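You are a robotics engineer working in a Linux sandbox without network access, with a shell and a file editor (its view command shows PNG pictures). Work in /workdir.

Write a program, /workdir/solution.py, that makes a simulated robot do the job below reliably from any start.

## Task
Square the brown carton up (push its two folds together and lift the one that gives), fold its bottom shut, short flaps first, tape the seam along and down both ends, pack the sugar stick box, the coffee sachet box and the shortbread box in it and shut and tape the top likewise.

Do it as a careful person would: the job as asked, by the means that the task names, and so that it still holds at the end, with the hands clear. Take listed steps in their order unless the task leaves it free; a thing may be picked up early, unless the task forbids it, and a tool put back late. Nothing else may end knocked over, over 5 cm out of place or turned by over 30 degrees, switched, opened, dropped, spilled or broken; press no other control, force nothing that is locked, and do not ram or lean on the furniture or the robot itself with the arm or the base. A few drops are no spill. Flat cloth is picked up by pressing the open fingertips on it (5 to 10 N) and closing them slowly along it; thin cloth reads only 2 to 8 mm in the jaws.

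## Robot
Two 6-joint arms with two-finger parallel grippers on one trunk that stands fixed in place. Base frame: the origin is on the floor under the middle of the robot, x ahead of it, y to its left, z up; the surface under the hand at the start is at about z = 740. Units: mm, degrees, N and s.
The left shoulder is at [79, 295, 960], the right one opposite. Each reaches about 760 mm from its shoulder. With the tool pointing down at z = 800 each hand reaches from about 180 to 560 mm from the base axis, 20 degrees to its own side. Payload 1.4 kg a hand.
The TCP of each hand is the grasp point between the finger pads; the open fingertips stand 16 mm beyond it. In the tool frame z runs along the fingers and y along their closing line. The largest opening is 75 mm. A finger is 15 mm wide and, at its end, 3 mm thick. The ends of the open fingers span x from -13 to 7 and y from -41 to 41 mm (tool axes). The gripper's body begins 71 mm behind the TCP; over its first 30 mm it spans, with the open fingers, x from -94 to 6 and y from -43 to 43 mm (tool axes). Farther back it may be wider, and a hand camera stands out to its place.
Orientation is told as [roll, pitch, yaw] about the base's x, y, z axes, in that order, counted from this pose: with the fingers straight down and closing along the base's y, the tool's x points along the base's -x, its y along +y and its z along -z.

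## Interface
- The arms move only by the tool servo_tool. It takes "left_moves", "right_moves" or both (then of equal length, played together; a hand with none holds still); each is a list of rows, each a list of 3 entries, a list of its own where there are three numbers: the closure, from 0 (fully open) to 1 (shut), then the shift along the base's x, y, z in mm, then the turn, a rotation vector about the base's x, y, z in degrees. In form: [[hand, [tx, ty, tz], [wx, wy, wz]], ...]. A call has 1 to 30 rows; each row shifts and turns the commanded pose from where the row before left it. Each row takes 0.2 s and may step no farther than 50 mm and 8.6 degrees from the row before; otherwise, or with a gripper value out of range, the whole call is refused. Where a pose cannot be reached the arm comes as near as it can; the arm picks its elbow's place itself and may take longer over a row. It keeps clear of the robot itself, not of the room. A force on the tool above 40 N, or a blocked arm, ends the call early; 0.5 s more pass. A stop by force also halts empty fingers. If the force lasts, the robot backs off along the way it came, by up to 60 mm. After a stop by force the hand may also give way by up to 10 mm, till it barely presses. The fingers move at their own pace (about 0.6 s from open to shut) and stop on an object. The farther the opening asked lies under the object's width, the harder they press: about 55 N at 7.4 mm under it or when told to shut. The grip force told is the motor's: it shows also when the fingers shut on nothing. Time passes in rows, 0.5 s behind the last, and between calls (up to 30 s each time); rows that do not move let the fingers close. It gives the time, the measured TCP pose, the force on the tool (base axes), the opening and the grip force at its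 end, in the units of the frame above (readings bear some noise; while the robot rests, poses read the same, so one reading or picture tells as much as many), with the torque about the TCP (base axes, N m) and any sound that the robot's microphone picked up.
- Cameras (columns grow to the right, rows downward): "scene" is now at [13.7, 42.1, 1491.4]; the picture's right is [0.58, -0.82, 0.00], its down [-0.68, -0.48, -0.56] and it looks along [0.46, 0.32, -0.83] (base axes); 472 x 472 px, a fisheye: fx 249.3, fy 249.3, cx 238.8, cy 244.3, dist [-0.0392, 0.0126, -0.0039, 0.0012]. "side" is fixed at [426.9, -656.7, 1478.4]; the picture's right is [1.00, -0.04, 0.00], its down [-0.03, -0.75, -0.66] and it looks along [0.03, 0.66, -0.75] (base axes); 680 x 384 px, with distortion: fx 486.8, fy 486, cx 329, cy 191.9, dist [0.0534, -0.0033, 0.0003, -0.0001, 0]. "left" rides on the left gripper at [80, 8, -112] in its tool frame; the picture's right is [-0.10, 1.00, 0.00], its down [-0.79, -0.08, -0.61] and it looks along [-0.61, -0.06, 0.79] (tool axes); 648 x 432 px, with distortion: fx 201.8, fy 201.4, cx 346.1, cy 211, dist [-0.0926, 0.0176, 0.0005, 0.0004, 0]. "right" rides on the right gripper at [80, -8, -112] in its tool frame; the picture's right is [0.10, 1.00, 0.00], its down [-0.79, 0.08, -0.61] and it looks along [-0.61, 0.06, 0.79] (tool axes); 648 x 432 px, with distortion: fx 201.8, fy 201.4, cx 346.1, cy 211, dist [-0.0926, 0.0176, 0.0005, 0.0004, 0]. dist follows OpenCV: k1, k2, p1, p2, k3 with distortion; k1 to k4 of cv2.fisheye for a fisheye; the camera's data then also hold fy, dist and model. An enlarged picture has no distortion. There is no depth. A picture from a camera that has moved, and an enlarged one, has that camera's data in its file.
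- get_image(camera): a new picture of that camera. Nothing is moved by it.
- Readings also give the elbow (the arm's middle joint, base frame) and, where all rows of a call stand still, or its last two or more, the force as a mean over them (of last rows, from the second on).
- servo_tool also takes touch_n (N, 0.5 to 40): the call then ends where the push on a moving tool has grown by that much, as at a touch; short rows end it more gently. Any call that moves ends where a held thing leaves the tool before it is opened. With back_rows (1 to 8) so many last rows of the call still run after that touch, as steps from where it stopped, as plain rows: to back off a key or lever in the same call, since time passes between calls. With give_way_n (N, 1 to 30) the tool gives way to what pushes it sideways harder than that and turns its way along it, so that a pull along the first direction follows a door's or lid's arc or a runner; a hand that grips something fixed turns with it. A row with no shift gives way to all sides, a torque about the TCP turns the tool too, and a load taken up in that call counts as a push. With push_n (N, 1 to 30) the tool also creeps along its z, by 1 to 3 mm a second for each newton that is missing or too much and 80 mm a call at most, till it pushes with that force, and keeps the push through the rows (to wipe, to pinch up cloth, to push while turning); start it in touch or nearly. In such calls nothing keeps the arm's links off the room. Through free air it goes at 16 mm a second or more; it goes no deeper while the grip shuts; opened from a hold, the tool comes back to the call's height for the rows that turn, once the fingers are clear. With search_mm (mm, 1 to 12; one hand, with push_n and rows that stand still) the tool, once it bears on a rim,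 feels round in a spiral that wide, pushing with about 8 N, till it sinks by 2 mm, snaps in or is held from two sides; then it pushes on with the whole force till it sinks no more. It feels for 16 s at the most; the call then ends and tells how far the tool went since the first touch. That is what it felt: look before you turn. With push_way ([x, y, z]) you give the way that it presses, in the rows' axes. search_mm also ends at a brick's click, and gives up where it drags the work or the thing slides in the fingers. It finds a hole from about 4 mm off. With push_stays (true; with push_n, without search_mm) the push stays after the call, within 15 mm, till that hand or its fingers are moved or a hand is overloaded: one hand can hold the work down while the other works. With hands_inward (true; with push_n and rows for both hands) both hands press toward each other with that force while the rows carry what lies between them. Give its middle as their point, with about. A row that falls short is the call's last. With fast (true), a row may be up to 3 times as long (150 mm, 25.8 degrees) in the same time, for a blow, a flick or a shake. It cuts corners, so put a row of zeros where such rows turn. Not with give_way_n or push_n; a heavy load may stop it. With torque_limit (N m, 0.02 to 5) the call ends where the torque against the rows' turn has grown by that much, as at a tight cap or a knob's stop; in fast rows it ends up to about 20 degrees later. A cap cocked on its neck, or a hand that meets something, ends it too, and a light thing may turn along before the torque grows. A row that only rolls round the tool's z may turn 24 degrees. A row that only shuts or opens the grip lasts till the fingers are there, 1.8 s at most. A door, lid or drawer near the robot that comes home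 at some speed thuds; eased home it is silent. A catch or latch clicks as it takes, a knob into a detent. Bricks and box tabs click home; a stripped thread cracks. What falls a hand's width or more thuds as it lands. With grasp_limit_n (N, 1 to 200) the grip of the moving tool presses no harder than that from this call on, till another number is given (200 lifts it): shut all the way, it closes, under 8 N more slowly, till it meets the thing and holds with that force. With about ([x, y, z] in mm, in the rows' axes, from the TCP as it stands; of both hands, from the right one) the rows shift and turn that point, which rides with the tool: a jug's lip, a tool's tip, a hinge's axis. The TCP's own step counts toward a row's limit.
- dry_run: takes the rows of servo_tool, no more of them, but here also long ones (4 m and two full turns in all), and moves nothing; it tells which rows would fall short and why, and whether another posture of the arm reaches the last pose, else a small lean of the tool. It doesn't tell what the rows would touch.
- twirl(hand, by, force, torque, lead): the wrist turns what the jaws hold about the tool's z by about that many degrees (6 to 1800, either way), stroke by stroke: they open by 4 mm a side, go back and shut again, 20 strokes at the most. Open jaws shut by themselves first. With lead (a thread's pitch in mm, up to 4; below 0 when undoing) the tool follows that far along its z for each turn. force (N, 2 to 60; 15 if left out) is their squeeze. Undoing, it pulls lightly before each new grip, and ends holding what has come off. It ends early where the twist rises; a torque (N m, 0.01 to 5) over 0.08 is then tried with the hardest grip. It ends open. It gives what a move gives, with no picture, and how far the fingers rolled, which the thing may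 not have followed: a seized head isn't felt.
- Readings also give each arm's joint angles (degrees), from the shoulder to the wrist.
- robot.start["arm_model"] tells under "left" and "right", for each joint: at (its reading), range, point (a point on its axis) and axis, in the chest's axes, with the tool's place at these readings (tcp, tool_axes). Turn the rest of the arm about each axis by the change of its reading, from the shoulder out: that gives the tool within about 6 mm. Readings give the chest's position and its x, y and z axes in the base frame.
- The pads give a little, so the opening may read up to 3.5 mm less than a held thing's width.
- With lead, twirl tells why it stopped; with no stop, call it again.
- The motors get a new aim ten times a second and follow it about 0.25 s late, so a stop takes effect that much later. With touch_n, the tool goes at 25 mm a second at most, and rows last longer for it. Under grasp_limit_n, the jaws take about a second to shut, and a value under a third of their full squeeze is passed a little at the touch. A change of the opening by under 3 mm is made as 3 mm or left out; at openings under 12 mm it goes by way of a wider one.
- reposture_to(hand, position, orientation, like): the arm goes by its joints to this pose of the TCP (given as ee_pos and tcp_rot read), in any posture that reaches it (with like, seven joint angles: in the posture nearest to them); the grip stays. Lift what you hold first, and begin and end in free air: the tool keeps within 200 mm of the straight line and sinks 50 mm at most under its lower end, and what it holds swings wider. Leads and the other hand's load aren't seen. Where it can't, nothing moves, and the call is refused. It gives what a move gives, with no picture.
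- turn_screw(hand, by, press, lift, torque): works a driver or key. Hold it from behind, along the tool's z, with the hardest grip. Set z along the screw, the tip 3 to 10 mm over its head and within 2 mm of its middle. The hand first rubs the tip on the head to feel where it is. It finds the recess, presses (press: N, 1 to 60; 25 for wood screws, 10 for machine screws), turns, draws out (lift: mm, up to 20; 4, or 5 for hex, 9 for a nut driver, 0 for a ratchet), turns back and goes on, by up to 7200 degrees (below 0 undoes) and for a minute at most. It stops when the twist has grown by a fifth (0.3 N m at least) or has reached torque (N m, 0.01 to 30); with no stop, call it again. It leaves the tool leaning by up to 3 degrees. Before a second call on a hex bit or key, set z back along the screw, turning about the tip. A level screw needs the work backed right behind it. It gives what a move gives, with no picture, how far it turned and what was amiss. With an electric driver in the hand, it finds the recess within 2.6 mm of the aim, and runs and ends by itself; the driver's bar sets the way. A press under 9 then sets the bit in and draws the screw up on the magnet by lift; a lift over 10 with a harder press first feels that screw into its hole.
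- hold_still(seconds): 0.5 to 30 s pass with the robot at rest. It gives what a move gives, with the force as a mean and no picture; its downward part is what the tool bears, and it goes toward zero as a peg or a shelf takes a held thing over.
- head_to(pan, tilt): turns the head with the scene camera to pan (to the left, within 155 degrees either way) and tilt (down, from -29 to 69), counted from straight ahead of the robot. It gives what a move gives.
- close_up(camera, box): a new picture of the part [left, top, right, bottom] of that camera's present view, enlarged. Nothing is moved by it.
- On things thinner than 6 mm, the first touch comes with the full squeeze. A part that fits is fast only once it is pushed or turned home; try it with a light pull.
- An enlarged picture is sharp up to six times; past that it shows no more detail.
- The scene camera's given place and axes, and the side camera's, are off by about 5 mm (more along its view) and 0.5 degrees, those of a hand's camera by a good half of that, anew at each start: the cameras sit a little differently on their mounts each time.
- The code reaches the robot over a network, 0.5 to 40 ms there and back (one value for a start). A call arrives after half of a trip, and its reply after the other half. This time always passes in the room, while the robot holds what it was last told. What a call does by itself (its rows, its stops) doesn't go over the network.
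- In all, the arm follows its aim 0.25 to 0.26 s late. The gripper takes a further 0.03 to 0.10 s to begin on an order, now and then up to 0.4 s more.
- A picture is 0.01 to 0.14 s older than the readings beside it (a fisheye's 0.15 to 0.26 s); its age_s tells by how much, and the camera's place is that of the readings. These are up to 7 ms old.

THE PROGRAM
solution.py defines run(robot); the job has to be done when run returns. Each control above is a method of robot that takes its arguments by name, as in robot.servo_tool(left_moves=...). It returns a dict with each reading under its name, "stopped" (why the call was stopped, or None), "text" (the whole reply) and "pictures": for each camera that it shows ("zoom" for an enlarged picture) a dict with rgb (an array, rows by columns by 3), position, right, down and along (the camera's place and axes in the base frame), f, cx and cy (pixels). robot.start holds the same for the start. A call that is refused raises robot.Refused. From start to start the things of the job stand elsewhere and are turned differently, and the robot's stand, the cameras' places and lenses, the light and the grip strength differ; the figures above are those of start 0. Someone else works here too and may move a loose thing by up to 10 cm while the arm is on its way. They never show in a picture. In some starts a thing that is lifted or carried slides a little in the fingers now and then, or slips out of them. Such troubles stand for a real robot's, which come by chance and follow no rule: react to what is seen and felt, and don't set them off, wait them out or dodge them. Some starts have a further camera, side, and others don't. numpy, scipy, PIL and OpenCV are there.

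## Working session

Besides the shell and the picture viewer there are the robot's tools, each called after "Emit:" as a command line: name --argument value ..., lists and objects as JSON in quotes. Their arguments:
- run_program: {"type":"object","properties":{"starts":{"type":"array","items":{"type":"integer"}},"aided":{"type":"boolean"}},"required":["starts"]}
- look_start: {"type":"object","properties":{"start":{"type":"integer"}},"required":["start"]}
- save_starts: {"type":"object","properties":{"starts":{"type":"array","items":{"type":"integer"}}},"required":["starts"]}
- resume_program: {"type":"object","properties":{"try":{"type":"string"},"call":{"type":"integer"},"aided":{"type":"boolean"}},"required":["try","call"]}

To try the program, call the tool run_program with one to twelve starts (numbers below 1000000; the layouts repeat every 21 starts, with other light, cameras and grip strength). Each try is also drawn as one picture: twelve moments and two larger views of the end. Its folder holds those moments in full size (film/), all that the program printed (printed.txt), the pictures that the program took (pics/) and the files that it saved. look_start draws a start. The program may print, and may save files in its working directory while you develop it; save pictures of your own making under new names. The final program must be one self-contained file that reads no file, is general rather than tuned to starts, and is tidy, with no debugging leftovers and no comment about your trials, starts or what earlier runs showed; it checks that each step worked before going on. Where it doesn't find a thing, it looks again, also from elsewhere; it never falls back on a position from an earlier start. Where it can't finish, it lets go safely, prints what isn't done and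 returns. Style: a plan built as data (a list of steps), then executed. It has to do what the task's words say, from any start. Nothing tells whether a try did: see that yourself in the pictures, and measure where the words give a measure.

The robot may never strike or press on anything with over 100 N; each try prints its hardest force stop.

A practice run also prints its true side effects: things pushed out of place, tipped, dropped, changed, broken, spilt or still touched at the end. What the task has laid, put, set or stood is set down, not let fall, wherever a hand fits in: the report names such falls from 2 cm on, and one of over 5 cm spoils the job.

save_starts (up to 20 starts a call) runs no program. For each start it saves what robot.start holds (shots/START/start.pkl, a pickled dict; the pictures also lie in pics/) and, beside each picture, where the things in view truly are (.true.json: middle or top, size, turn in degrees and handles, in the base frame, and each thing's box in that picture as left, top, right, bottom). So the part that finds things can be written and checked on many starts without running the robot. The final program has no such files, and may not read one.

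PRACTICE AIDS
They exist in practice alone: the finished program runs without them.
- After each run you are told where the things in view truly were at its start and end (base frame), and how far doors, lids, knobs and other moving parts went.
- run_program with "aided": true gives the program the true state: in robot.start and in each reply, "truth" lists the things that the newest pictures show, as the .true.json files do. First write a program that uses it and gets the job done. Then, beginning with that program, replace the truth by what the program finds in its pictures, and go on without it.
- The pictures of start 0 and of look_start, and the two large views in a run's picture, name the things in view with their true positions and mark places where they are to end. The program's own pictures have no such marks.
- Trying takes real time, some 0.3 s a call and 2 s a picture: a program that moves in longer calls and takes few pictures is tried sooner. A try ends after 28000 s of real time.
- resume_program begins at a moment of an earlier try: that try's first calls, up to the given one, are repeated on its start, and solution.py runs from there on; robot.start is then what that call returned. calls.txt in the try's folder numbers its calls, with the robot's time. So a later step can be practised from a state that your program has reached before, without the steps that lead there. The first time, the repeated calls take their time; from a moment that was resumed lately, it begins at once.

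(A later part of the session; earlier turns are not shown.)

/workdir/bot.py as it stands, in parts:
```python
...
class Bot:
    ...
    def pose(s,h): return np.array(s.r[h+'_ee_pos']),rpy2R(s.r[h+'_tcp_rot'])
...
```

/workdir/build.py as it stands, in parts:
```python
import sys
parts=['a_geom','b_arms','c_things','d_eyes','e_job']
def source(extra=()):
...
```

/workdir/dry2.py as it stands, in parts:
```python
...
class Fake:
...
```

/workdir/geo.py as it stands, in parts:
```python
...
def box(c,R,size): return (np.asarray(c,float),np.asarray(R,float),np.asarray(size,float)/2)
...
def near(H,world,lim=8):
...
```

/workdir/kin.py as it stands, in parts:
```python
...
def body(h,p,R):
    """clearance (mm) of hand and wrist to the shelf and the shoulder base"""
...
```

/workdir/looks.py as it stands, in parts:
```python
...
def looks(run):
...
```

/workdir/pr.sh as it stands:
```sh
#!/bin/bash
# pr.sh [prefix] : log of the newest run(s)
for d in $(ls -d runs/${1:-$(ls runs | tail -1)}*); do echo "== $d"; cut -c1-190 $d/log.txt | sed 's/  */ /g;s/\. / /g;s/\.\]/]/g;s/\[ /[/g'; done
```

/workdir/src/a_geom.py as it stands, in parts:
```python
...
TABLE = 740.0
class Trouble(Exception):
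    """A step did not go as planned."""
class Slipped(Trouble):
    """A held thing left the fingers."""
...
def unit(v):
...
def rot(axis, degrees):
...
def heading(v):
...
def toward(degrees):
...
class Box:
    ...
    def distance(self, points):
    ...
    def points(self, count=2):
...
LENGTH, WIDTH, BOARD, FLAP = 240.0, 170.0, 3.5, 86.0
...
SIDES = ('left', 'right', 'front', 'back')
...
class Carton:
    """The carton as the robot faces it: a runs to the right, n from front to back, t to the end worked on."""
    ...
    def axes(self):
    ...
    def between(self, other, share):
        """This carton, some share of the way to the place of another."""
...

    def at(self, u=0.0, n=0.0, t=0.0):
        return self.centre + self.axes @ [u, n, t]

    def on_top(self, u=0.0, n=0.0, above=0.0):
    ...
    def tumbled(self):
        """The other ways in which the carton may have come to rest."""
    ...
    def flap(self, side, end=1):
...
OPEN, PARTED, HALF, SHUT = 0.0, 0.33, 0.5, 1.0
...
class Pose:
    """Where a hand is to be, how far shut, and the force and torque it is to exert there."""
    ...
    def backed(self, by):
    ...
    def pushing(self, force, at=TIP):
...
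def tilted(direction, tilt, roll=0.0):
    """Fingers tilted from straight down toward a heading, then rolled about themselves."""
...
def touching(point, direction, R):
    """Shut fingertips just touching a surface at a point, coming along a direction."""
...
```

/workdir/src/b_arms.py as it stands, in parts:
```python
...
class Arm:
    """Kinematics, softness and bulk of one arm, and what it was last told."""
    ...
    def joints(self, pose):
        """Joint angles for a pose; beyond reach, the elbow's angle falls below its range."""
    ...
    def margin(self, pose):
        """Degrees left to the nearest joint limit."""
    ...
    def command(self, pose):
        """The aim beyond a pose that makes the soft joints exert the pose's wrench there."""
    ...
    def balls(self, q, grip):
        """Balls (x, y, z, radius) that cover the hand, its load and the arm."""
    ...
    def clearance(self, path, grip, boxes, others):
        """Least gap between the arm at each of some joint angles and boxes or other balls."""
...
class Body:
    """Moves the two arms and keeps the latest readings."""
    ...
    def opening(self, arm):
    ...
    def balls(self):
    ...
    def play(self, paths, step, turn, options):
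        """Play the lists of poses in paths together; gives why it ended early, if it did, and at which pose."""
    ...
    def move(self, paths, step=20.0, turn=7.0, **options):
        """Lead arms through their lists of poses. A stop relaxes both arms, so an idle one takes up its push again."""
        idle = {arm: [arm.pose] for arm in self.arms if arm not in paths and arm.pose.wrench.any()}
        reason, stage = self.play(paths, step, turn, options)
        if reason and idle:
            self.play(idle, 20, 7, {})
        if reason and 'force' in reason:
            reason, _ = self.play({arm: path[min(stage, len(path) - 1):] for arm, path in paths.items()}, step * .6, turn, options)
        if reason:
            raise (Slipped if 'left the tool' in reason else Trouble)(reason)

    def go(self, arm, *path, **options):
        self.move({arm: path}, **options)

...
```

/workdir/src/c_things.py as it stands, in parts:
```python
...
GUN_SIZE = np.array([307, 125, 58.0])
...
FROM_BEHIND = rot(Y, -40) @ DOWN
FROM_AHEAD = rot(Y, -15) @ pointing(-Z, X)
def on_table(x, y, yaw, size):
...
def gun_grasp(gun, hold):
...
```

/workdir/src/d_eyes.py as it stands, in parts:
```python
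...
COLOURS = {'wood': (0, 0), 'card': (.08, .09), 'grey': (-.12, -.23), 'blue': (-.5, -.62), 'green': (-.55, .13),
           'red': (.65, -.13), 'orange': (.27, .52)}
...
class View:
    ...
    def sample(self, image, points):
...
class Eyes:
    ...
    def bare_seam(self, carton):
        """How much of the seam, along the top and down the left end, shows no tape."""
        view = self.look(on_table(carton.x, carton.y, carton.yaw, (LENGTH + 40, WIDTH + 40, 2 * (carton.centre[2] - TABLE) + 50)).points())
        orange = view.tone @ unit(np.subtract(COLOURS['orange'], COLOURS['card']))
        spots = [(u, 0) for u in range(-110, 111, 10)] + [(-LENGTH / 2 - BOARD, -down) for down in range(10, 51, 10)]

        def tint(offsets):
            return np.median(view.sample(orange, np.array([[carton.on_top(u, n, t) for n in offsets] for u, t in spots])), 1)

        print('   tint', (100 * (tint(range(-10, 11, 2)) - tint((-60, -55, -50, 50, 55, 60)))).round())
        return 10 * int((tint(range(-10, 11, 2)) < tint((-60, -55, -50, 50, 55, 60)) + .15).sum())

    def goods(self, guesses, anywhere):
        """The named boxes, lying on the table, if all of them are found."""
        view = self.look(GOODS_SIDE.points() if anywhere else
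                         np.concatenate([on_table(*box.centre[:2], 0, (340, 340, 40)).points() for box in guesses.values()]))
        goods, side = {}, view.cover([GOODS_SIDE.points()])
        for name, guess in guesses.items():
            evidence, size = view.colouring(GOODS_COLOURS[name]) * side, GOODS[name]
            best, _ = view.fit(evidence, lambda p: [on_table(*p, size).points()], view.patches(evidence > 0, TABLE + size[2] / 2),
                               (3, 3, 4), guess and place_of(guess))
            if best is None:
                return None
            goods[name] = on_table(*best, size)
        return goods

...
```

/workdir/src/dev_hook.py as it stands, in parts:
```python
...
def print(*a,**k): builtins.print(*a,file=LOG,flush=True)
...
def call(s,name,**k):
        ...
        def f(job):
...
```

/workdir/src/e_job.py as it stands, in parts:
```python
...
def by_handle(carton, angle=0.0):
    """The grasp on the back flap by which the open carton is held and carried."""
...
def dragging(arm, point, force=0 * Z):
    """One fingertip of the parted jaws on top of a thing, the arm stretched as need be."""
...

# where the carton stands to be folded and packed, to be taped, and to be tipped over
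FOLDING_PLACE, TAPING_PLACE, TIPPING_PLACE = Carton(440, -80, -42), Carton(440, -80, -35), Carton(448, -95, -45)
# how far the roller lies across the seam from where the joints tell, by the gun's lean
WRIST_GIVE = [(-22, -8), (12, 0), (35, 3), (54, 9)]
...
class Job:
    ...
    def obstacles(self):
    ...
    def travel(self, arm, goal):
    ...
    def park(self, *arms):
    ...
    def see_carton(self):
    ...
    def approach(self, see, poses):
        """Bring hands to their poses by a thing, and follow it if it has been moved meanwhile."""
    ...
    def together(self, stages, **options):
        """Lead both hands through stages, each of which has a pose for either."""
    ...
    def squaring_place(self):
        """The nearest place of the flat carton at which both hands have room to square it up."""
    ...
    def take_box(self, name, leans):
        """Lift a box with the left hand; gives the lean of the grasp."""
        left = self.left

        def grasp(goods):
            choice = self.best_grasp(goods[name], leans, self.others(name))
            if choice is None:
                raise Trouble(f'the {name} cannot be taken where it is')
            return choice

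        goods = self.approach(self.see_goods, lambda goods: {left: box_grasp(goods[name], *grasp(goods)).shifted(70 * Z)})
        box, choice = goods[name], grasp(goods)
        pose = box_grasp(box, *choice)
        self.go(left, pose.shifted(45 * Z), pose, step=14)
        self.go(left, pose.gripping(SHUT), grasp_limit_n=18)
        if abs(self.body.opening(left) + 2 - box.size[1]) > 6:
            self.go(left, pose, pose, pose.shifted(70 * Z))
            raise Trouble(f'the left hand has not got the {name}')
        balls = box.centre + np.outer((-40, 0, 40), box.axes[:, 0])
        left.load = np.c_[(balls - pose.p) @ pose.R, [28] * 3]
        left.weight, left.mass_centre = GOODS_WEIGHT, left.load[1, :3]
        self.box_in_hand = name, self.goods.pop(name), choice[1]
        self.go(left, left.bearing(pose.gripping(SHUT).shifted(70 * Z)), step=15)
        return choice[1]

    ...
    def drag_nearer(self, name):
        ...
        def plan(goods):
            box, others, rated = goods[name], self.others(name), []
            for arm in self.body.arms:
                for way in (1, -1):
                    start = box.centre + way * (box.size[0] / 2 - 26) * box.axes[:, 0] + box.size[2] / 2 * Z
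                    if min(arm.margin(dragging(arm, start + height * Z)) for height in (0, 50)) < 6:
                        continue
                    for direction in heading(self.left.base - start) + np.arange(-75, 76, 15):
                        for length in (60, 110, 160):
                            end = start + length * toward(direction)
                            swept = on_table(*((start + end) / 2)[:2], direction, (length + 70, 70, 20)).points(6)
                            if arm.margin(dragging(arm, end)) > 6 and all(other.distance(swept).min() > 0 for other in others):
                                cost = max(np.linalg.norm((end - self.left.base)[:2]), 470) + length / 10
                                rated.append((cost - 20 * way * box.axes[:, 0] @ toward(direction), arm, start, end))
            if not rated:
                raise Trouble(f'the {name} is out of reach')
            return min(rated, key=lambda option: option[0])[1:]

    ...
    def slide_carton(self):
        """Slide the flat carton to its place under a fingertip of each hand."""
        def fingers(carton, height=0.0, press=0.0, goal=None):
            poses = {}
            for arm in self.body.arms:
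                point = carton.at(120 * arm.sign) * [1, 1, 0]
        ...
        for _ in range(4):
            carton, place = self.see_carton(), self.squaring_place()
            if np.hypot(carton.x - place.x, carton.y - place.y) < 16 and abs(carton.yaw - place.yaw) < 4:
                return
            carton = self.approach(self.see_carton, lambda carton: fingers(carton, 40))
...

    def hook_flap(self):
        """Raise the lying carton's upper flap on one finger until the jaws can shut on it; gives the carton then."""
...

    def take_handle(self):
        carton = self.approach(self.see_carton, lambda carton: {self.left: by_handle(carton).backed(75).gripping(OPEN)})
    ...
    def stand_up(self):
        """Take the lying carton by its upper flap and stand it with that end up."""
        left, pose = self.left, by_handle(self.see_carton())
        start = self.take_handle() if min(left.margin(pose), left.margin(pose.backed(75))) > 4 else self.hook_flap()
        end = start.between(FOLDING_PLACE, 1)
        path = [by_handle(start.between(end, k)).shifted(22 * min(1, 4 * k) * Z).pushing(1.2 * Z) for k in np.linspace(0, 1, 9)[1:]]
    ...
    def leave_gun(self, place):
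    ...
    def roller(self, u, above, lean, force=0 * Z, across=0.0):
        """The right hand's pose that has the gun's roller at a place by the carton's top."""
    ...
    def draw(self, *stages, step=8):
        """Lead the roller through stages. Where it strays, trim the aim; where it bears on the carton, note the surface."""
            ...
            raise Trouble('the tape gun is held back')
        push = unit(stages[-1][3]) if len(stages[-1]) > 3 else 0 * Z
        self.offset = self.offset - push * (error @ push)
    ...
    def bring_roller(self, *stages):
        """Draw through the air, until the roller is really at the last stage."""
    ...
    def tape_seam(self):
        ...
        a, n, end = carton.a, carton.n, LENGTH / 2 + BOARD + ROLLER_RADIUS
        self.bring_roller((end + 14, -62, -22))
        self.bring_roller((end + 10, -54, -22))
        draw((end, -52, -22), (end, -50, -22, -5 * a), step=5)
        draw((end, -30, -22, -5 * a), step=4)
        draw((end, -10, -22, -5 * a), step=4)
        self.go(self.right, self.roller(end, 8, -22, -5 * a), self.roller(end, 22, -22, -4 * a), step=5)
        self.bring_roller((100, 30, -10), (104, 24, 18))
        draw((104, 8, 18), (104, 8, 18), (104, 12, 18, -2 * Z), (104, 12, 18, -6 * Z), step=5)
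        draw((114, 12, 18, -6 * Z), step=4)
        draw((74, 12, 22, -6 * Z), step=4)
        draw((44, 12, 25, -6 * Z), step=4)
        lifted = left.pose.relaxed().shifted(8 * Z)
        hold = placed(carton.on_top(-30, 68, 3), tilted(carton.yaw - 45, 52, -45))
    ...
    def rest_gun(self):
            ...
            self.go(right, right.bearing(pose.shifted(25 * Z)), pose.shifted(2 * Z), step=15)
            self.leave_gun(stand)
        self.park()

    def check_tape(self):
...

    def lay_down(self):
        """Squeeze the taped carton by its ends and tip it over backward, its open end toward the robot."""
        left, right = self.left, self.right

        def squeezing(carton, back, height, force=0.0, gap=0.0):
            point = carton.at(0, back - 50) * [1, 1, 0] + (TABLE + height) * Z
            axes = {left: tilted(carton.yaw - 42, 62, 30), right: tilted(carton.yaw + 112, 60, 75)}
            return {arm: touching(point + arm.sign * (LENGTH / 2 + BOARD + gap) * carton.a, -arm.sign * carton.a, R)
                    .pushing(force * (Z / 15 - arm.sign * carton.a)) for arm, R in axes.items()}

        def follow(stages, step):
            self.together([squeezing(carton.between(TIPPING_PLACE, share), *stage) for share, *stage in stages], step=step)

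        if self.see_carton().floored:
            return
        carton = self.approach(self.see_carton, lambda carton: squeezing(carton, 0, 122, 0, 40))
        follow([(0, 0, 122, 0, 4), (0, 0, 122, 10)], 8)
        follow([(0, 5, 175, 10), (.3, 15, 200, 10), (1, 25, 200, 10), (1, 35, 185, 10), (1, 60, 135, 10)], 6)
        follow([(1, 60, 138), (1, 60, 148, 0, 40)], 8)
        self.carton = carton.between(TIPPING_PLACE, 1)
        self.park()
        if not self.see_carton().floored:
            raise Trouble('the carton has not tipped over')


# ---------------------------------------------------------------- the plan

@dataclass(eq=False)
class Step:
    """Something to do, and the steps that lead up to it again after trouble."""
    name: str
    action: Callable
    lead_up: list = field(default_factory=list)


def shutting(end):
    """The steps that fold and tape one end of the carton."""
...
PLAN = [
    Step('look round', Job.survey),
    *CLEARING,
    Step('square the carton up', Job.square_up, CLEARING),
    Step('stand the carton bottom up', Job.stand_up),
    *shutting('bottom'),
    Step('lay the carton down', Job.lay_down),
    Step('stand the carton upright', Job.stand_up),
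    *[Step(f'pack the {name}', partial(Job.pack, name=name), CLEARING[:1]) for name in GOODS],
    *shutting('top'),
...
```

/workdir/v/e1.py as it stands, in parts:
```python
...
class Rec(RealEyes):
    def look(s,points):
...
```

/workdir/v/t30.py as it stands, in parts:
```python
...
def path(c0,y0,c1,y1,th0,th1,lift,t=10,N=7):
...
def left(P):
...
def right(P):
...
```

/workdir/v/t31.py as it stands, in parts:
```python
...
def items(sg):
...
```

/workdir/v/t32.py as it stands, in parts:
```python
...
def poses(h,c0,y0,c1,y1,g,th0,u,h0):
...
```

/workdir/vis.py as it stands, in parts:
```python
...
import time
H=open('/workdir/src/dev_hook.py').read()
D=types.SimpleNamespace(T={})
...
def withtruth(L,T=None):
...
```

View /workdir/v/a.png

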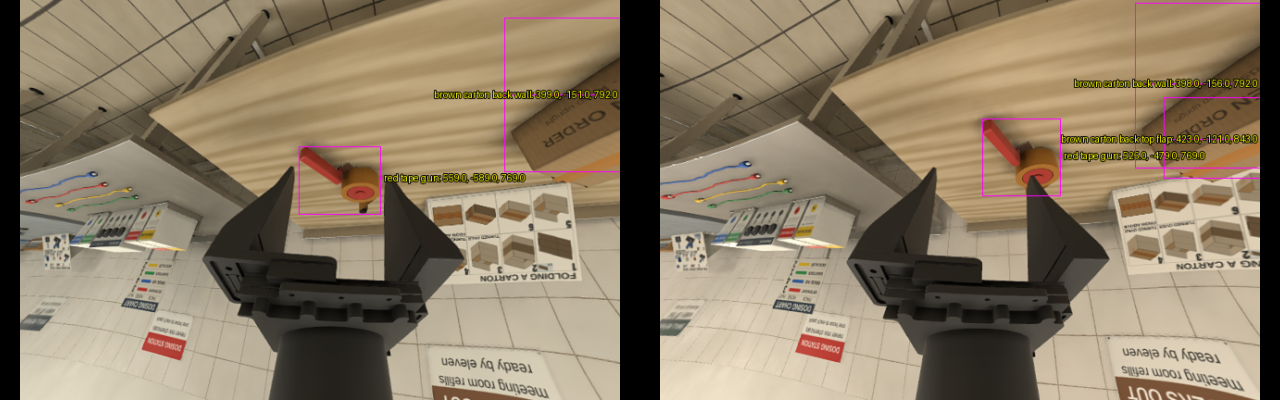

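```bash
cd /workdir; cat v/e1.py | head -40; cat > v/tp.py <<'E'
"""tape colour on the left wall in recorded looks"""
import sys; sys.path.insert(0,'/workdir'); sys.path.insert(0,'/workdir/v')
from e1 import *
import glob
for r in sys.argv[1:]:
  for d in sorted(glob.glob(f'/workdir/runs/{r}*/looks.pkl')):
    L=withtruth(looks(d.split('/')[-2])); b=Body(Fake()); e=Rec(b); e.views=[]
    for l in L:
      if l['kind']!='bare_seam': continue
      e.queue=[l]; e.mount,e.wood=l['mount'],l['wood']; c=l['g']; v=e.look(None); ns=np.arange(-10,11,2.)
      def band(f): return [round(100*(np.median(v.sample(T,np.array([[f(n) for n in ns]])))-np.median(v.sample(T,np.array([[f(n+s) for n in ns for s in (-50,50)]]))))) for T in (v.tone[...,0],v.tone[...,1],v.light)]
      print(d.split('/')[-2],'top',band(lambda n:c.on_top(0,n)),'wall',*[band(lambda n:c.on_top(-123.5,n,-h)) for h in (15,30,45,75,90)])
E
python3 v/tp.py 114 116
```

```text
"""replay recorded looks through the real Eyes:  e1.py RUN n1 n2 ... (numbers or kinds)"""
import sys; sys.path.insert(0,'/workdir')
from vis import *
Body.measured,Body.opening=REAL
class Rec(RealEyes):
    def look(s,points):
        l=s.l=s.queue.pop(0); s.body.reading=l['reading']
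        for a,x in zip(s.body.arms,l['load']): a.load=x
        s.v=View(l['pic'],s.mount,s.wood,s.body.balls()); s.views.append(s.v); return s.v
def evid(e): return np.dstack([np.clip(128+127*e,0,255)]*3).astype(np.uint8)
def replay(runs,show=(),ev=False,recal=False):
    L=withtruth(sum([looks(r) for r in runs],[])); b=Body(Fake()); e=Rec(b); e.views=[]; ims=[]; lab=[]; done=False
    for i,l in enumerate(L):
        k=l['kind']; e.queue=L[i:]; t0=time.time(); out=''; S=None; g=l['g']; E=None; b.reading=l['reading']
        if not recal or e.wood is None or k=='learn_wood': e.mount,e.wood=l['mount'],l['wood']
        if k=='learn_wood': e.learn_wood(); continue
        if k=='calibrate' and recal and not done: e.calibrate(); done=True; print('mount',e.mount[:3],e.mount[3:].round(2).tolist()); continue
        if not (k in show or l['n'] in show): continue
        if k=='room': r=e.room(); out=f'{r.front} {r.left} {[(f.centre,f.size) for f in r.fixtures]}'; S=[f.points() for f in r.fixtures]
        elif k=='carton':
            c=e.carton(g,l['anywhere']); t=l['c']; S=[p.points() for p in c.panels()] if c else []; E=e.v.cardness()
            out=cstr(c)+' true '+cstr(t)
        elif k=='goods':
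            G=e.goods(g,l['anywhere']) or {}; S=[x.points() for x in G.values()]; E=e.v.colouring('red','green','blue')
            out=' '.join(f"{n[:3]} {np.r_[x.centre[:2]-l['T'][n]['centre'][:2],wrapped(heading(x.axes[:,0])-l['T'][n]['yaw'],180)]}" for n,x in G.items())
        elif k=='gun':
            x=e.gun(g,l['anywhere']); t=l['truth'].get('red tape gun'); S=gun_outline(x.centre,x.axes) if x else []; E=e.v.colouring('orange','red')
            out='none' if x is None else f"{x.centre} "+(f"err {np.r_[x.centre[:2]-t['centre'][:2],wrapped(heading(x.axes[:,0])-t['yaw'])]}" if t else '')
        elif k=='roller':
            D.T=l['T']; P,G=true_gun(g[1]); r=e.roller(b.measured(b.right),*g); out=f'read-true {g[0]-P} '+('none' if r is None else f'err {r[0]-P} {turn_between(G,r[1])}')
            S=gun_outline(r[0]-r[1]@GUN_ROLLER,r[1]) if r else []; E=e.v.colouring('orange','red')
        else: e.look(0); S=[]
        print(l['n'],k,out.replace('  ',' '),f'{time.time()-t0:.1f}s')
        ims.append(draw(l['pic']['rgb'],e.v,S)); lab.append(l['n'])
        if ev and E is not None: ims.append(evid(E)); lab.append('')
    return ims,lab
if __name__=='__main__':
    I=[];B=[]
    for r in sys.argv[1].split(','):
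        r,_,n=r.partition(':'); print('==',r); ims,lab=replay(r.split('+'),[int(x) if x.isdigit() else x for x in sys.argv[2:]+n.split(':')],'ev' in sys.argv,'cal' in sys.argv); I+=ims; B+=lab
114_start0 top [18, 44, -15] wall [15, 36, -1] [15, 32, 0] [15, 31, 1] [0, 1, 2] [0, 0, 3]
114_start0 top [19, 42, -14] wall [14, 30, -1] [13, 28, 1] [14, 28, 1] [12, 27, 5] [15, 26, -2]
114_start2 top [19, 44, -15] wall [15, 34, -3] [15, 33, -2] [14, 33, -1] [0, 0, 1] [0, 0, 3]
114_start2 top [18, 44, -14] wall [15, 30, -1] [14, 29, 0] [14, 29, 0] [12, 25, 4] [15, 27, -1]
114_start3 top [19, 44, -15] wall [17, 39, -7] [14, 31, -4] [14, 30, -1] [1, 1, 0] [0, 0, 2]
116_start4 top [19, 42, -15] wall [16, 9, -7] [14, 6, -4] [14, 10, -3] [0, 1, 2] [0, 1, 5]
116_start6 top [19, 44, -16] wall [18, 40, -4] [14, 32, -3] [14, 32, -2] [1, 1, 0] [0, 1, 2]
116_start6 top [18, 43, -12] wall [14, 27, -1] [13, 26, 1] [13, 25, 2] [12, 22, 5] [12, 24, 5]
116_start7 top [19, 43, -14] wall [17, 39, -8] [15, 32, -5] [15, 33, -4] [0, 1, 0] [0, 0, 2]
116_start8 top [19, 45, -15] wall [16, 40, -8] [15, 37, -5] [15, 36, -3] [0, -1, 1] [-1, -1, 3]
116_start9 top [18, 42, -14] wall [15, 29, -6] [15, 29, -4] [15, 29, -2] [0, 0, 1] [-1, 0, 4]
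116_start9 top [18, 41, -14] wall [13, 25, 2] [12, 22, 3] [11, 21, 4] [11, 19, 8] [15, 25, -2]
```

```bash
cd /workdir; cat > v/x1.py <<'E'
def peek(job):
    c=job.see_carton(); R=tilted(c.yaw+150,20,90)
    best=[]
    for d in range(60,200,20):
      for tilt in (20,35,50):
        for roll in (-90,-45,0,45,90,180):
            R=tilted(c.yaw+d,tilt,roll); cam=c.on_top(260,-30,60); P=Pose(cam-R@[80,-8,-112],R,OPEN)
            look=R@[-.61,.06,.79]; ang=np.degrees(np.arccos(look@unit(c.on_top(123,0,-30)-cam)))
            m=job.right.margin(P)
            if m>10:
                cl=job.right.clearance([job.right.joints(P)],0,job.obstacles(),np.zeros((1,4)))[0]
                if cl>25: best.append((abs(ang-25),d,tilt,roll,m,cl,P))
    best.sort(key=lambda b:b[0]); print([b[:6] for b in best[:5]])
    job.travel(job.right,best[0][-1]); job.body.call('get_image',camera='right'); job.park()
PLAN[28].action=peek
E
grep "^2[678] " runs/116_start9/log.txt; python3 build.py dev resume=116 exp=v/x1.py
```

```text
26 #479 t=1101 lay the tape gun beside the top: (446,-78) yaw -35 l93 r90 f90 b90  
27 #481 t=1101 see that the top is taped: (446,-78) yaw -35 l93 r90 f90 b90  
28 #491 t=1120 put the tape gun back: (446,-78) yaw -35 l93 r90 f90 b90  
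```

Emit:
resume_program --try "116_start9" --call 481 --aided true

```text
start 9: the program ran to its end; ended at 1115 s after 5 calls; force stops 0; side effects: none; picture: runs/117_start9/film.png
truly, at the start (base frame, mm): brown carton middle [349.0, -172.0, 742.0], turned -77.0 degrees; sugar stick box middle [351.0, 130.0, 758.0], turned 121.0 degrees; brown carton inside top [305.0, -182.0, 828.0], turned -77.0 degrees; coffee sachet box middle [514.0, 32.0, 760.0], turned 95.0 degrees; shortbread box middle [654.0, 10.0, 757.0], turned -157.0 degrees; brown carton left wall middle [341.0, -138.0, 749.0], turned to 2.0 degrees (shut 90.0, open 0.0); brown carton front bottom flap middle [257.0, -193.0, 742.0], turned to 0.0 degrees (shut 90.0, open 0.0); brown carton left bottom flap middle [253.0, -158.0, 749.0], turned to 0.0 degrees (shut 90.0, open 0.0); brown carton back wall middle [386.0, -338.0, 752.0], turned to 178.0 degrees (shut 90.0, open 0.0); brown carton back bottom flap middle [294.0, -358.0, 752.0], turned to 0.0 degrees (shut 90.0, open 0.0); brown carton front top flap middle [440.0, -152.0, 742.0], turned to 0.0 degrees (shut 90.0, open 0.0); brown carton left top flap middle [429.0, -118.0, 749.0], turned to 0.0 degrees (shut 90.0, open 0.0); brown carton right wall middle [394.0, -372.0, 745.0], turned to 2.0 degrees (shut 90.0, open 0.0); brown carton back top flap middle [478.0, -317.0, 752.0], turned to 0.0 degrees (shut 90.0, open 0.0); brown carton right bottom flap middle [306.0, -392.0, 745.0], turned to -0.0 degrees (shut 90.0, open 0.0); brown carton right top flap middle [481.0, -353.0, 745.0], turned to -0.0 degrees (shut 90.0, open 0.0)
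truly, at the end (base frame, mm): brown carton middle [494.0, -5.0, 792.0], turned -35.0 degrees; sugar stick box middle [496.0, -58.0, 765.0], turned 143.0 degrees; brown carton inside top [444.0, -76.0, 748.0], turned -35.0 degrees; coffee sachet box middle [463.0, -121.0, 767.0], turned 144.0 degrees; shortbread box middle [459.0, -115.0, 804.0], turned 144.0 degrees; red tape gun middle [456.0, -431.0, 769.0], turned 58.0 degrees; brown carton back wall middle [399.0, -151.0, 792.0], turned to 92.2 degrees (shut 90.0, open 0.0)
truly, parts that move: brown carton left wall turns from 90 (shut) to 0 (open) degrees: 2 at the start, 2 to 135 on the way, 87.8 at the end; brown carton front bottom flap turns from 90 (shut) to 0 (open) degrees: 0 at the start, -4 to 90.3 on the way, 90 at the end; brown carton left bottom flap turns from 90 (shut) to 0 (open) degrees: 0 at the start, 0 to 152.3 on the way, 89.7 at the end; brown carton back wall turns from 90 (shut) to 0 (open) degrees: 178 at the start, 45 to 178 on the way, 92.2 at the end; brown carton back bottom flap turns from 90 (shut) to 0 (open) degrees: 0 at the start, -1.8 to 90.3 on the way, 90 at the end; brown carton front top flap turns from 90 (shut) to 0 (open) degrees: 0 at the start, -2.3 to 90.3 on the way, 90.2 at the end; brown carton left top flap turns from 90 (shut) to 0 (open) degrees: 0 at the start, 0 to 153.6 on the way, 93.4 at the end; brown carton right wall turns from 90 (shut) to 0 (open) degrees: 2 at the start, 2 to 135 on the way, 87.8 at the end
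0 troubles | The carton is packed and taped. | stops 0
```

```bash
cd /workdir; ./pr.sh; ls runs/117_start9/pics; cp $(ls runs/117_start9/pics/*_right.png | tail -1) v/a.png
```

```text
== runs/117_start9
resumed 116_start9 481
[(np.float64(32.22980880149572), 80, 50, -45, np.float64(45.880608639863176), np.float64(29.998126481219742))]
28 #485 t=1115 put the tape gun back: (446,-78) yaw -35 l93 r90 f90 b90 
The carton is packed and taped.
536_zoom.json
536_zoom.png
537_zoom.json
537_zoom.png
539_right.json
539_right.png
542_zoom.json
542_zoom.png
```

View /workdir/v/a.png

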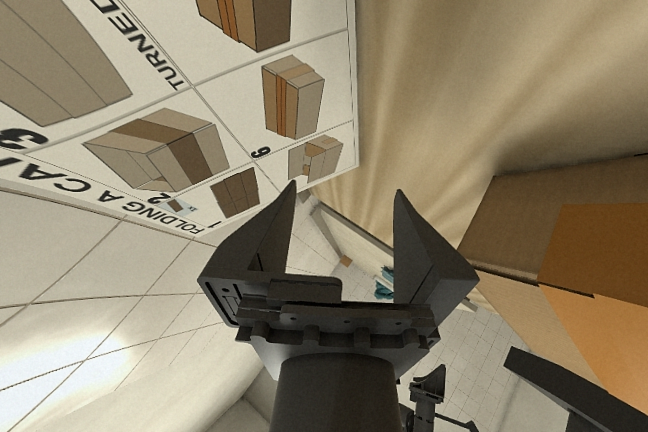

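```bash
cd /workdir; sed -n '308,326p' runs/116_start4/track.txt | cut -c1-420 | sed 's/sug.*| l/l/'; echo; sed -n '384,392p' runs/116_start4/track.txt | cut -c1-420 | sed 's/sug.*| l/l/'; echo; sed -n '12,107p' runs/116_start5/track.txt | grep -v "look<look" | cut -c1-220 | sed 's/|.*|.*cof/ cof/' | awk '{k=$4; if(k!=p || NR%50==0)print; p=k}'
```

```text
308 servo draw<tape_seam | (439,-85) yaw -38 l90 r90 f90 b90 | red[528,-149,1091]-40 l[361,-42,950]50 r[508,-132,1123]22
309 servo draw<tape_seam | (439,-85) yaw -38 l90 r90 f90 b90 | red[499,-130,1090]-40 l[361,-42,950]50 r[476,-109,1119]22 heard: rip
310 servo draw<tape_seam | (439,-85) yaw -38 l90 r90 f90 b90 | red[459,-99,1089]-40 l[361,-42,950]50 r[435,-78,1116]22 heard: rip, rip
311 servo tape_seam | (439,-86) yaw -38 l90 r90 f90 b90 | red[460,-99,1089]-40 l[372,-41,955]50 r[435,-78,1116]22 left hand out of reach, approached as far as the arm can: row 4 (row 4: the arm would meet the other arm; short by 15.0 mm and 2.0 degrees)
312 servo tape_seam | (439,-86) yaw -38 l90 r90 f90 b90 | red[460,-99,1089]-40 l[372,-41,955]50 r[435,-78,1116]22
313 get_i post_mortem | (439,-86) yaw -38 l90 r90 f90 b90 | red[460,-99,1089]-40 l[372,-41,955]50 r[435,-78,1116]22
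314 close post_mortem | (439,-86) yaw -38 l90 r90 f90 b90 | red[460,-99,1089]-40 l[372,-41,955]50 r[435,-78,1116]22
315 get_i post_mortem | (439,-86) yaw -38 l90 r90 f90 b90 | red[460,-99,1089]-40 l[372,-41,955]50 r[435,-78,1116]22
316 close post_mortem | (439,-86) yaw -38 l90 r90 f90 b90 | red[460,-99,1089]-40 l[372,-41,955]50 r[435,-78,1116]22
317 servo let_go | (439,-86) yaw -38 l90 r90 f90 b90 | red[454,-102,1150]-44 l[372,-41,955]50 r[431,-84,1179]22
318 servo travel<travel<rest_gun | (439,-86) yaw -38 l90 r90 f90 b90 | red[457,-429,853]55 l[373,-41,955]50 r[444,-474,859]22 heard: snap
319 servo rest_gun<let_go | (439,-86) yaw -38 l90 r90 f90 b90 | red[461,-429,774]55 l[373,-41,955]50 r[448,-475,778]22
320 servo leave_gun<rest_gun<let_go | (439,-86) yaw -38 l90 r90 f90 b90 | red[460,-428,769]53 l[373,-42,954]50 r[446,-472,847]60
321 servo travel<travel<park | (448,-20) yaw -38 l90 r90 f90 b90 | red[460,-428,769]53 l[263,524,969]75 r[446,-472,847]60
322 servo travel<travel<park | (448,-20) yaw -38 l90 r90 f90 b90? | red[460,-428,769]53 l[263,524,969]75 r[262,-524,979]75
323 servo let_go | (448,-20) yaw -38 l90 r90 f90 b90? | red[460,-428,769]53 l[239,514,1020]75 r[262,-523,979]75
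324 servo travel<travel<park | (448,-20) yaw -38 l90 r90 f90 b90? | red[460,-428,769]53 l[261,524,972]75 r[262,-523,979]75
325 close look<look<gun | (448,-20) yaw -38 l90 r90 f90 b90? | red[460,-428,769]53 l[261,524,972]75 r[262,-523,979]75
326 close look<look<carton | (448,-20) yaw -38 l90 r90 f90 b90? | red[460,-428,769]53 l[261,524,972]75 r[262,-523,979]75

384 close post_mortem | (508,23) yaw -66 dz -5 l90 r90 f90 b90 | red[524,-11,1088]-72 l[454,100,940]50 r[514,20,1127]22
385 servo let_go | (508,23) yaw -66 dz -5 l90 r90 f90 b90 | red[517,-14,1155]-74 l[454,100,940]50 r[510,15,1195]22
386 servo travel<travel<rest_gun | (508,23) yaw -66 dz -5 l90 r90 f90 b90 | red[490,-435,968]61 l[454,99,940]50 r[479,-485,970]22 heard: snap
387 servo travel<travel<rest_gun | (508,23) yaw -66 dz -5 l90 r90 f90 b90 | red[457,-423,861]55 l[454,99,940]50 r[442,-473,862]22
388 servo rest_gun<let_go | (508,23) yaw -66 dz -5 l90 r90 f90 b90 | red[453,-426,771]55 l[454,99,940]50 r[436,-477,772]22
389 servo leave_gun<rest_gun<let_go | (508,23) yaw -66 dz -5 l90 r90 f90 b90 | red[454,-427,769]55 l[454,99,940]50 r[435,-478,773]60 right hand out of reach, approached as far as the arm can: row 1 (row 1: the arm can't take that pose from this posture; short by 0.0 mm and 3.0 degrees)
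390 servo leave_gun<rest_gun<let_go | (508,23) yaw -66 dz -5 l90 r90 f90 b90 | red[454,-427,769]55 l[454,99,940]50 r[436,-478,773]60
391 servo let_go | (500,19) yaw -69 l90 r90 f90 b90 | red[454,-427,769]55 l[455,102,1000]50 r[435,-478,773]60
392 servo travel<travel<park | (500,19) yaw -69 l90 r90 f90 b90 | red[454,-427,769]55 l[262,523,970]75 r[436,-478,773]60

14 servo travel<travel<approach  cof[754,114,760]80 sho[615,42,757]88 | l[632,150,959]30 r[260,-519,978]75
41 servo drag_nearer<tidy_goods  cof[755,114,759]79 sho[563,101,757]137 | l[758,151,807]30 r[259,-519,979]75
42 servo drag_nearer<tidy_goods  cof[743,117,760]83 sho[563,101,757]137 | l[641,149,767]30 r[260,-519,979]75
51 servo drag_nearer<tidy_goods  cof[743,117,759]83 sho[563,101,757]137 | l[749,154,807]29 r[260,-519,979]75
52 servo drag_nearer<tidy_goods  cof[743,117,760]84 sho[563,101,757]137 | l[625,151,764]30 r[260,-519,979]75
61 servo drag_nearer<tidy_goods  cof[743,117,759]84 sho[563,101,757]137 | l[748,155,808]30 r[260,-519,979]75
62 servo drag_nearer<tidy_goods  cof[744,117,760]84 sho[563,101,757]137 | l[622,151,763]30 r[260,-519,979]75
71 servo drag_nearer<tidy_goods  cof[745,117,759]84 sho[563,101,757]137 | l[750,154,808]29 r[260,-519,979]75
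72 servo drag_nearer<tidy_goods  cof[746,117,760]83 sho[563,101,757]137 | l[629,152,765]29 r[260,-519,979]75
81 servo drag_nearer<tidy_goods  cof[746,117,759]83 sho[563,101,757]137 | l[749,153,808]30 r[260,-519,979]75
82 servo drag_nearer<tidy_goods  cof[743,118,760]86 sho[563,101,757]137 | l[626,150,764]30 r[260,-519,979]75
91 servo drag_nearer<tidy_goods  cof[743,118,759]86 sho[563,101,757]137 | l[746,155,807]30 r[259,-519,979]75
92 servo drag_nearer<tidy_goods  cof[701,121,767]84 sho[563,101,757]137 | l[623,151,764]30 r[260,-519,979]75
101 servo drag_nearer<tidy_goods  cof[704,121,766]83 sho[563,101,757]137 | l[717,156,819]29 r[260,-519,979]75
102 servo drag_nearer<tidy_goods  cof[660,124,766]85 sho[563,101,757]137 | l[674,154,816]29 r[260,-519,979]75
103 servo drag_nearer<tidy_goods  cof[654,126,767]90 sho[563,101,757]137 | l[656,159,850]30 r[260,-519,979]75
```

```bash
cd /workdir; cat > v/q1.py <<'E'
import sys; sys.path.insert(0,'/workdir')
from dry2 import *
L,R=Arm('left'),Arm('right')
def sq(arm,c,back,h,Rm,gap=0,f=0):
    p=c.at(0,back)*[1,1,0]+(TABLE+h)*Z
    return touching(p+arm.sign*(LENGTH/2+BOARD+gap)*c.a,-arm.sign*c.a,Rm).pushing(-f*arm.sign*c.a)
def ok(arm,c,Rm):
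    m=99
    for h,gap,f in ((122,40,0),(122,0,10),(175,0,10)):
        P=sq(arm,c,-50,h,Rm,gap,f); m=min(m,arm.margin(P))
        if m<0: return m
        m=min(m,arm.clearance([arm.joints(P)],1,[],np.zeros((1,4)))[0]+3)
        if f: m=min(m,arm.margin(arm.command(P))+4)
        B=arm.balls(arm.joints(P),1)[4:]; box=on_table(c.x,c.y,c.yaw,(247,177,190))
        m=min(m,(box.distance(B[:,:3])-B[:,3]).min()+10)
    return m
rng=np.random.default_rng(0)
C=[Carton(445+r*np.cos(t),-85+r*np.sin(t),y) for r in (0,50,100) for t in np.radians(np.arange(0,360,45) if r else [0]) for y in (-30,-48)]
for arm,ds in ((L,range(-110,-20,15)),(R,range(20,110,15))):
    out=[]
    for d in ds:
        for tilt in (30,45,60,72):
            for roll in range(-90,100,30):
                Rm=tilted(d,tilt,roll); m=np.array([ok(arm,c,Rm) for c in C]); out.append(((m>5).sum(),round(m[:18].min()),d,tilt,roll))
    out.sort(reverse=True); print(arm.side,len(C),out[:12])
for h in (FROM_AHEAD,FROM_BEHIND):
  for x in (455,490):
    P=gun_grasp(on_table(x,-422,55,GUN_SIZE),h); print(R.joints(P),R.margin(P),R.joints(P.backed(80)))
E
python3 v/q1.py
```

```text
left 34 [(np.int64(34), 19, -65, 45, 60), (np.int64(34), 17, -35, 45, 90), (np.int64(34), 17, -50, 45, 90), (np.int64(34), 15, -50, 45, 60), (np.int64(34), 14, -50, 30, 90), (np.int64(34), 13, -80, 45, 60), (np.int64(34), 13, -80, 30, 60), (np.int64(34), 12, -35, 45, -60), (np.int64(34), 12, -50, 45, -90), (np.int64(34), 11, -95, 60, 30), (np.int64(34), 11, -95, 45, 30), (np.int64(34), 10, -65, 45, 30)]
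right 34 [(np.int64(34), 11, 65, 72, 60), (np.int64(34), 7, 65, 72, 30), (np.int64(33), 13, 65, 72, 90), (np.int64(33), 6, 65, 60, 30), (np.int64(32), 13, 65, 60, 90), (np.int64(32), 10, 65, 60, 60), (np.int64(31), 5, 65, 45, 30), (np.int64(29), 12, 65, 45, 90), (np.int64(29), 10, 65, 45, 60), (np.int64(26), -23, 65, 30, 90), (np.int64(25), -20, 80, 60, 30), (np.int64(25), -27, 65, 30, 60)]
[-35.5  46.2  94.3  39.7  75.   89.4] 28.563069862258033 [-38.4  37.9  88.9  54.1  75.   86.5]
[-32.9  51.4  84.1  44.   75.   92.2] 25.82861095903189 [-35.6  43.8  78.8  57.6  75.   89.4]
[-33.8  45.1  94.5  39.4  50.  -88.5] 29.529189461476207 [-40.9  40.2  87.4  57.4  50.3 -97.7]
[-31.3  50.1  84.9  41.9  50.1 -85.2] 32.821894045955105 [-38.   45.3  78.3  58.9  50.1 -93.9]
```

```bash
cd /workdir; cp -r src v/src_116; python3 - <<'E'
def sub(path,old,new):
    s=open(path).read(); assert s.count(old)==1,(s.count(old),old); open(path,'w').write(s.replace(old,new))
def cut(path,start,end,new=''):
    s=open(path).read(); i=s.index(start); j=s.index(end,i); open(path,'w').write(s[:i]+new+s[j:])
B,E,J='src/b_arms.py','src/d_eyes.py','src/e_job.py'
cut(B,"        reason, stage = self.play(paths, step, turn, options)\n","    def go(self","""        for pace in (step, step * .6):
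            reason, stage = self.play(paths, pace, turn, options)
            if not reason:
                return
            if idle:
                self.play(idle, 20, 7, {})
            if 'left the tool' in reason:
                raise Slipped('the held thing has left the fingers')
            paths = {arm: path[min(stage + ('reach' in reason), len(path) - 1):] for arm, path in paths.items()}
        raise Trouble(reason)

""")
sub(B,'''"""Lead arms through their lists of poses. A stop relaxes both arms, so an idle one takes up its push again."""''',
'''"""Lead arms through their lists of poses, going on once, more slowly, after a stop.

        A stop relaxes both arms, so an idle one has to take up its push again."""''')
sub(E,"""        orange = view.tone @ unit(np.subtract(COLOURS['orange'], COLOURS['card']))
""","")
cut(E,"        def tint(offsets)","    def goods(","""        def redness(offsets):
            return np.median(view.sample(view.tone[..., 0], np.array([[carton.on_top(u, n, t) for n in offsets] for u, t in spots])), 1)

        print('   tint', (100 * (redness(range(-10, 11, 2)) - redness((-60, -55, -50, 50, 55, 60)))).round())
        return 10 * int((redness(range(-10, 11, 2)) < redness((-60, -55, -50, 50, 55, 60)) + .06).sum())

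""")
sub(J,"""            self.leave_gun(stand)
        self.park()
""","""            self.leave_gun(stand)
        self.park(right)
""")
sub(J,"""# where the carton stands to be folded and packed, to be taped, and to be tipped over
FOLDING_PLACE, TAPING_PLACE, TIPPING_PLACE = Carton(440, -80, -42), Carton(440, -80, -35), Carton(448, -95, -45)
""","""# where the carton stands to be folded and packed, where to be taped, and where it lies to be stood up
FOLDING_PLACE, TAPING_PLACE, LYING_PLACE = Carton(440, -80, -42), Carton(440, -80, -35), Carton(466, -77, -45, 90)
""")
cut(J,"    def hook_flap(self)","    def take_handle","""    def lay_down(self):
        \"\"\"Carry the carton between two fingertips and lay it with an open end toward the robot.

        Squeezed off its middle, a carton that stands with its shut end up swings over as it is lifted.\"\"\"
        hands = {self.left: tilted(-80, 55, 45), self.right: tilted(64, 68, 65)}

        def squeezing(point, yaw, force=0.0, gap=0.0):
            a = toward(yaw)
            return {arm: touching(point + arm.sign * (LENGTH / 2 + BOARD + gap) * a, -arm.sign * a, R)
                    .pushing(force * (Z / 15 - arm.sign * a)) for arm, R in hands.items()}

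        def spot(carton):
            return carton.at(0, 50, 15 * carton.floored) if carton.tip else carton.at(0, -50, -15)

        for _ in range(3):
            carton = self.see_carton()
            if carton.near(LYING_PLACE, 40, 12) if carton.tip else not carton.flaps['back']:
                return
            carton = self.approach(self.see_carton, lambda carton: squeezing(spot(carton), carton.yaw, 0, 40))
            goal = carton.tumbled()[0] if carton.flaps['back'] else carton
            goal = goal.between(LYING_PLACE, 1)
            start, end, away = spot(carton), spot(goal), np.cross(Z, goal.a)
            # share of the way, and how far above and short of the straight line
            stages = [(0, 20, 0), (1, 20, 0)] if carton.tip else [(0, 53, -5), (.3, 73, 3), (1, 62, 35), (1, 47, 25)]
            self.together([squeezing(start, carton.yaw, 0, 4), squeezing(start, carton.yaw, 10)], step=8)
            self.together([squeezing(start + (end - start) * share + above * Z - short * away, carton.between(goal, share).yaw, 10)
                           for share, above, short in stages + [(1, -3, 0)]], step=6)
            self.together([squeezing(end, goal.yaw), squeezing(end + 10 * Z, goal.yaw, 0, 40)], step=8)
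            self.carton = goal
            self.park()
        raise Trouble('the carton does not come to lie in its place')

""")
cut(J,"    def lay_down(self):\n        \"\"\"Squeeze the taped","\n# ---------------------------------------------------------------- the plan","")
sub(J,"""        left, pose = self.left, by_handle(self.see_carton())
        start = self.take_handle() if min(left.margin(pose), left.margin(pose.backed(75))) > 4 else self.hook_flap()
""","""        left, start = self.left, self.take_handle()
""")
sub(J,"""    Step('stand the carton bottom up', Job.stand_up),
    *shutting('bottom'),
    Step('lay the carton down', Job.lay_down),
    Step('stand the carton upright', Job.stand_up),
""","""    *turning('bottom'),
    *shutting('bottom'),
    *turning('top'),
""")
sub(J,"""def shutting(end):""","""def turning(end):
    \"\"\"The steps that bring one end of the carton up.\"\"\"
    lay = Step(f'lay the carton with its {end} toward the robot', Job.lay_down)
    return [lay, Step(f'stand the carton {end} up', Job.stand_up, [lay])]


def shutting(end):""")
sub('src/a_geom.py',"""    def at(self, u=0.0""","""    def near(self, other, distance, angle):
        return np.hypot(self.x - other.x, self.y - other.y) < distance and abs(self.yaw - other.yaw) < angle

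    def at(self, u=0.0""")
sub(J,"""            carton, place = self.see_carton(), self.squaring_place()
            if np.hypot(carton.x - place.x, carton.y - place.y) < 16 and abs(carton.yaw - place.yaw) < 4:
""","""            if self.see_carton().near(self.squaring_place(), 16, 4):
""")
E
grep -n "def tumbled" -A9 src/a_geom.py; grep -n "def check_tape" -A12 src/e_job.py
```

```text
162:    def tumbled(self):
163-        """The other ways in which the carton may have come to rest."""
164-        if self.corner < 30:
165-            return []
166-        if not any(self.flaps.values()):
167-            return [replace(self, tip=90 - self.tip)]
168-        taped_bottom = not self.floored and self.flaps['back'] == 90
169-        return [Carton(self.x, self.y, self.yaw, 90, floored=True)] * taped_bottom
170-
171-    def flap(self, side, end=1):
765:    def check_tape(self):
766-        bare = self.eyes.bare_seam(self.see_carton())
767-        self.strokes = self.strokes + 1 if bare else 0
768-        if bare:
769-            raise Trouble(f'{bare} mm of the seam are bare')
770-
771-
772-# ---------------------------------------------------------------- the plan
773-
774-@dataclass(eq=False)
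775-class Step:
776-    """Something to do, and the steps that lead up to it again after trouble."""
777-    name: str
```

```bash
cd /workdir; cat > ed.py <<'E'
G,B,T,E,J,R=['/workdir/src/'+p+'.py' for p in ('a_geom','b_arms','c_things','d_eyes','e_job','f_run')]
def sub(path,old,new):
    s=open(path).read(); assert s.count(old)==1,(s.count(old),old); open(path,'w').write(s.replace(old,new))
def cut(path,start,end,new=''):
    s=open(path).read(); assert s.count(start)==1,(s.count(start),start); i=s.index(start); j=s.index(end,i); open(path,'w').write(s[:i]+new+s[j:])
E
python3 - <<'E'
from ed import *
cut(G,"        if self.corner < 30:\n            return []","    def flap(self","""        if self.flaps['back'] == 90 and not self.floored:
            return [Carton(self.x, self.y, self.yaw, 90, floored=True)]
        if self.corner < 30 or any(self.flaps.values()):
            return []
        bottom_up = Carton(self.x, self.y, self.yaw, flaps=dict.fromkeys(SIDES, 90.0))
        return [replace(self, tip=90 - self.tip)] + [bottom_up] * (self.floored and self.tip == 90)

""")
sub(J,"""        self.bring_roller((end + 14, -62, -22))
        self.bring_roller((end + 10, -54, -22))
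        draw((end, -52, -22), (end, -50, -22, -5 * a), step=5)
        draw((end, -30, -22, -5 * a), step=4)
        draw((end, -10, -22, -5 * a), step=4)
        self.go(self.right, self.roller(end, 8, -22, -5 * a), self.roller(end, 22, -22, -4 * a), step=5)
""","""        for side in (0, 7, -7, 14, -14):
            self.bring_roller((end + 14, -62, -22, 0 * Z, side))
            self.bring_roller((end + 10, -56, -22, 0 * Z, side))
            self.body.sounds = ''
            draw((end, -55, -22, 0 * Z, side), (end, -54, -22, -5 * a, side), step=5)
            draw((end, -44, -22, -6 * a, side), step=4)
            if 'rip' in self.body.sounds:
                break
            draw((end + 14, -46, -22, 0 * Z, side))
        else:
            raise Trouble('the tape does not take')
        draw((end, -28, -22, -5 * a, side), step=4)
        draw((end, -10, -22, -5 * a, side), step=4)
        self.go(self.right, self.roller(end, 8, -22, -5 * a, side), self.roller(end, 22, -22, -4 * a, side), step=5)
""")
sub(J,"""        draw((74, 12, 22, -6 * Z), step=4)
        draw((44, 12, 25, -6 * Z), step=4)
""","""        draw((82, 12, 18, -6 * Z), step=4)
        draw((52, 12, 20, -6 * Z), step=4)
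""")
sub(J,"push = unit(stages[-1][3]) if len(stages[-1]) > 3 else 0 * Z","push = unit(stages[-1][3]) if np.any(stages[-1][3:4]) else 0 * Z")
# dragging: pull mostly along the box, the finger toward its far side
cut(J,"                    start = box.centre + way * (box.size[0] / 2 - 26)","            if not rated:","""                    for swing in range(-45, 46, 15):
                        pull = rot(Z, swing) @ box.axes[:, 0] * way
                        start = box.centre + box.axes @ [way * (box.size[0] / 2 - 26), -way * swing / 5, box.size[2] / 2]
                        for length in (60, 110, 160):
                            end = start + length * pull
                            swept = on_table(*((start + end) / 2)[:2], heading(pull), (length + 70, 70, 20)).points(6)
                            if (min(arm.margin(dragging(arm, point)) for point in (start, start + 50 * Z, end)) > 6
                                    and all(other.distance(swept).min() > 0 for other in others)):
                                cost = max(np.linalg.norm((end - self.left.base)[:2]), 470) + length / 10
                                rated.append((cost, arm, start, end))
""")
# a box may lie on its side
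sub(J,"""        if abs(self.body.opening(left) + 2 - box.size[1]) > 6:
""","""        self.box_width = self.body.opening(left) + 2
        if abs(self.box_width - box.size[1:]).min() > 6:
""")
E
grep -n "set_box_down\|box_in_hand\|self.packed\|PACKING\b" src/e_job.py
```

```text
74:PACKING = {'sugar stick box': (37, 0, 8), 'coffee sachet box': (-33, 0, -7), 'shortbread box': (-30, 40, -4)}
83:        self.room = self.carton = self.gun = self.gun_home = self.gun_hold = self.gun_in_hand = self.box_in_hand = None
84:        self.goods, self.packed, self.strokes = {}, set(), 0
133:        guesses = {name: self.goods.get(name) for name in GOODS if name not in self.packed}
163:                    self.rest_gun() if arm is self.right else self.put_box(*self.box_in_hand)
323:        self.box_in_hand = name, self.goods.pop(name), choice[1]
327:    def set_box_down(self, pose, width):
342:        self.set_box_down(pose, place.size[1])
395:        left, (across, height, roll) = self.left, PACKING[name]
407:        self.set_box_down(over(38, across, depth, roll), size[1])
409:        self.packed.add(name)
```

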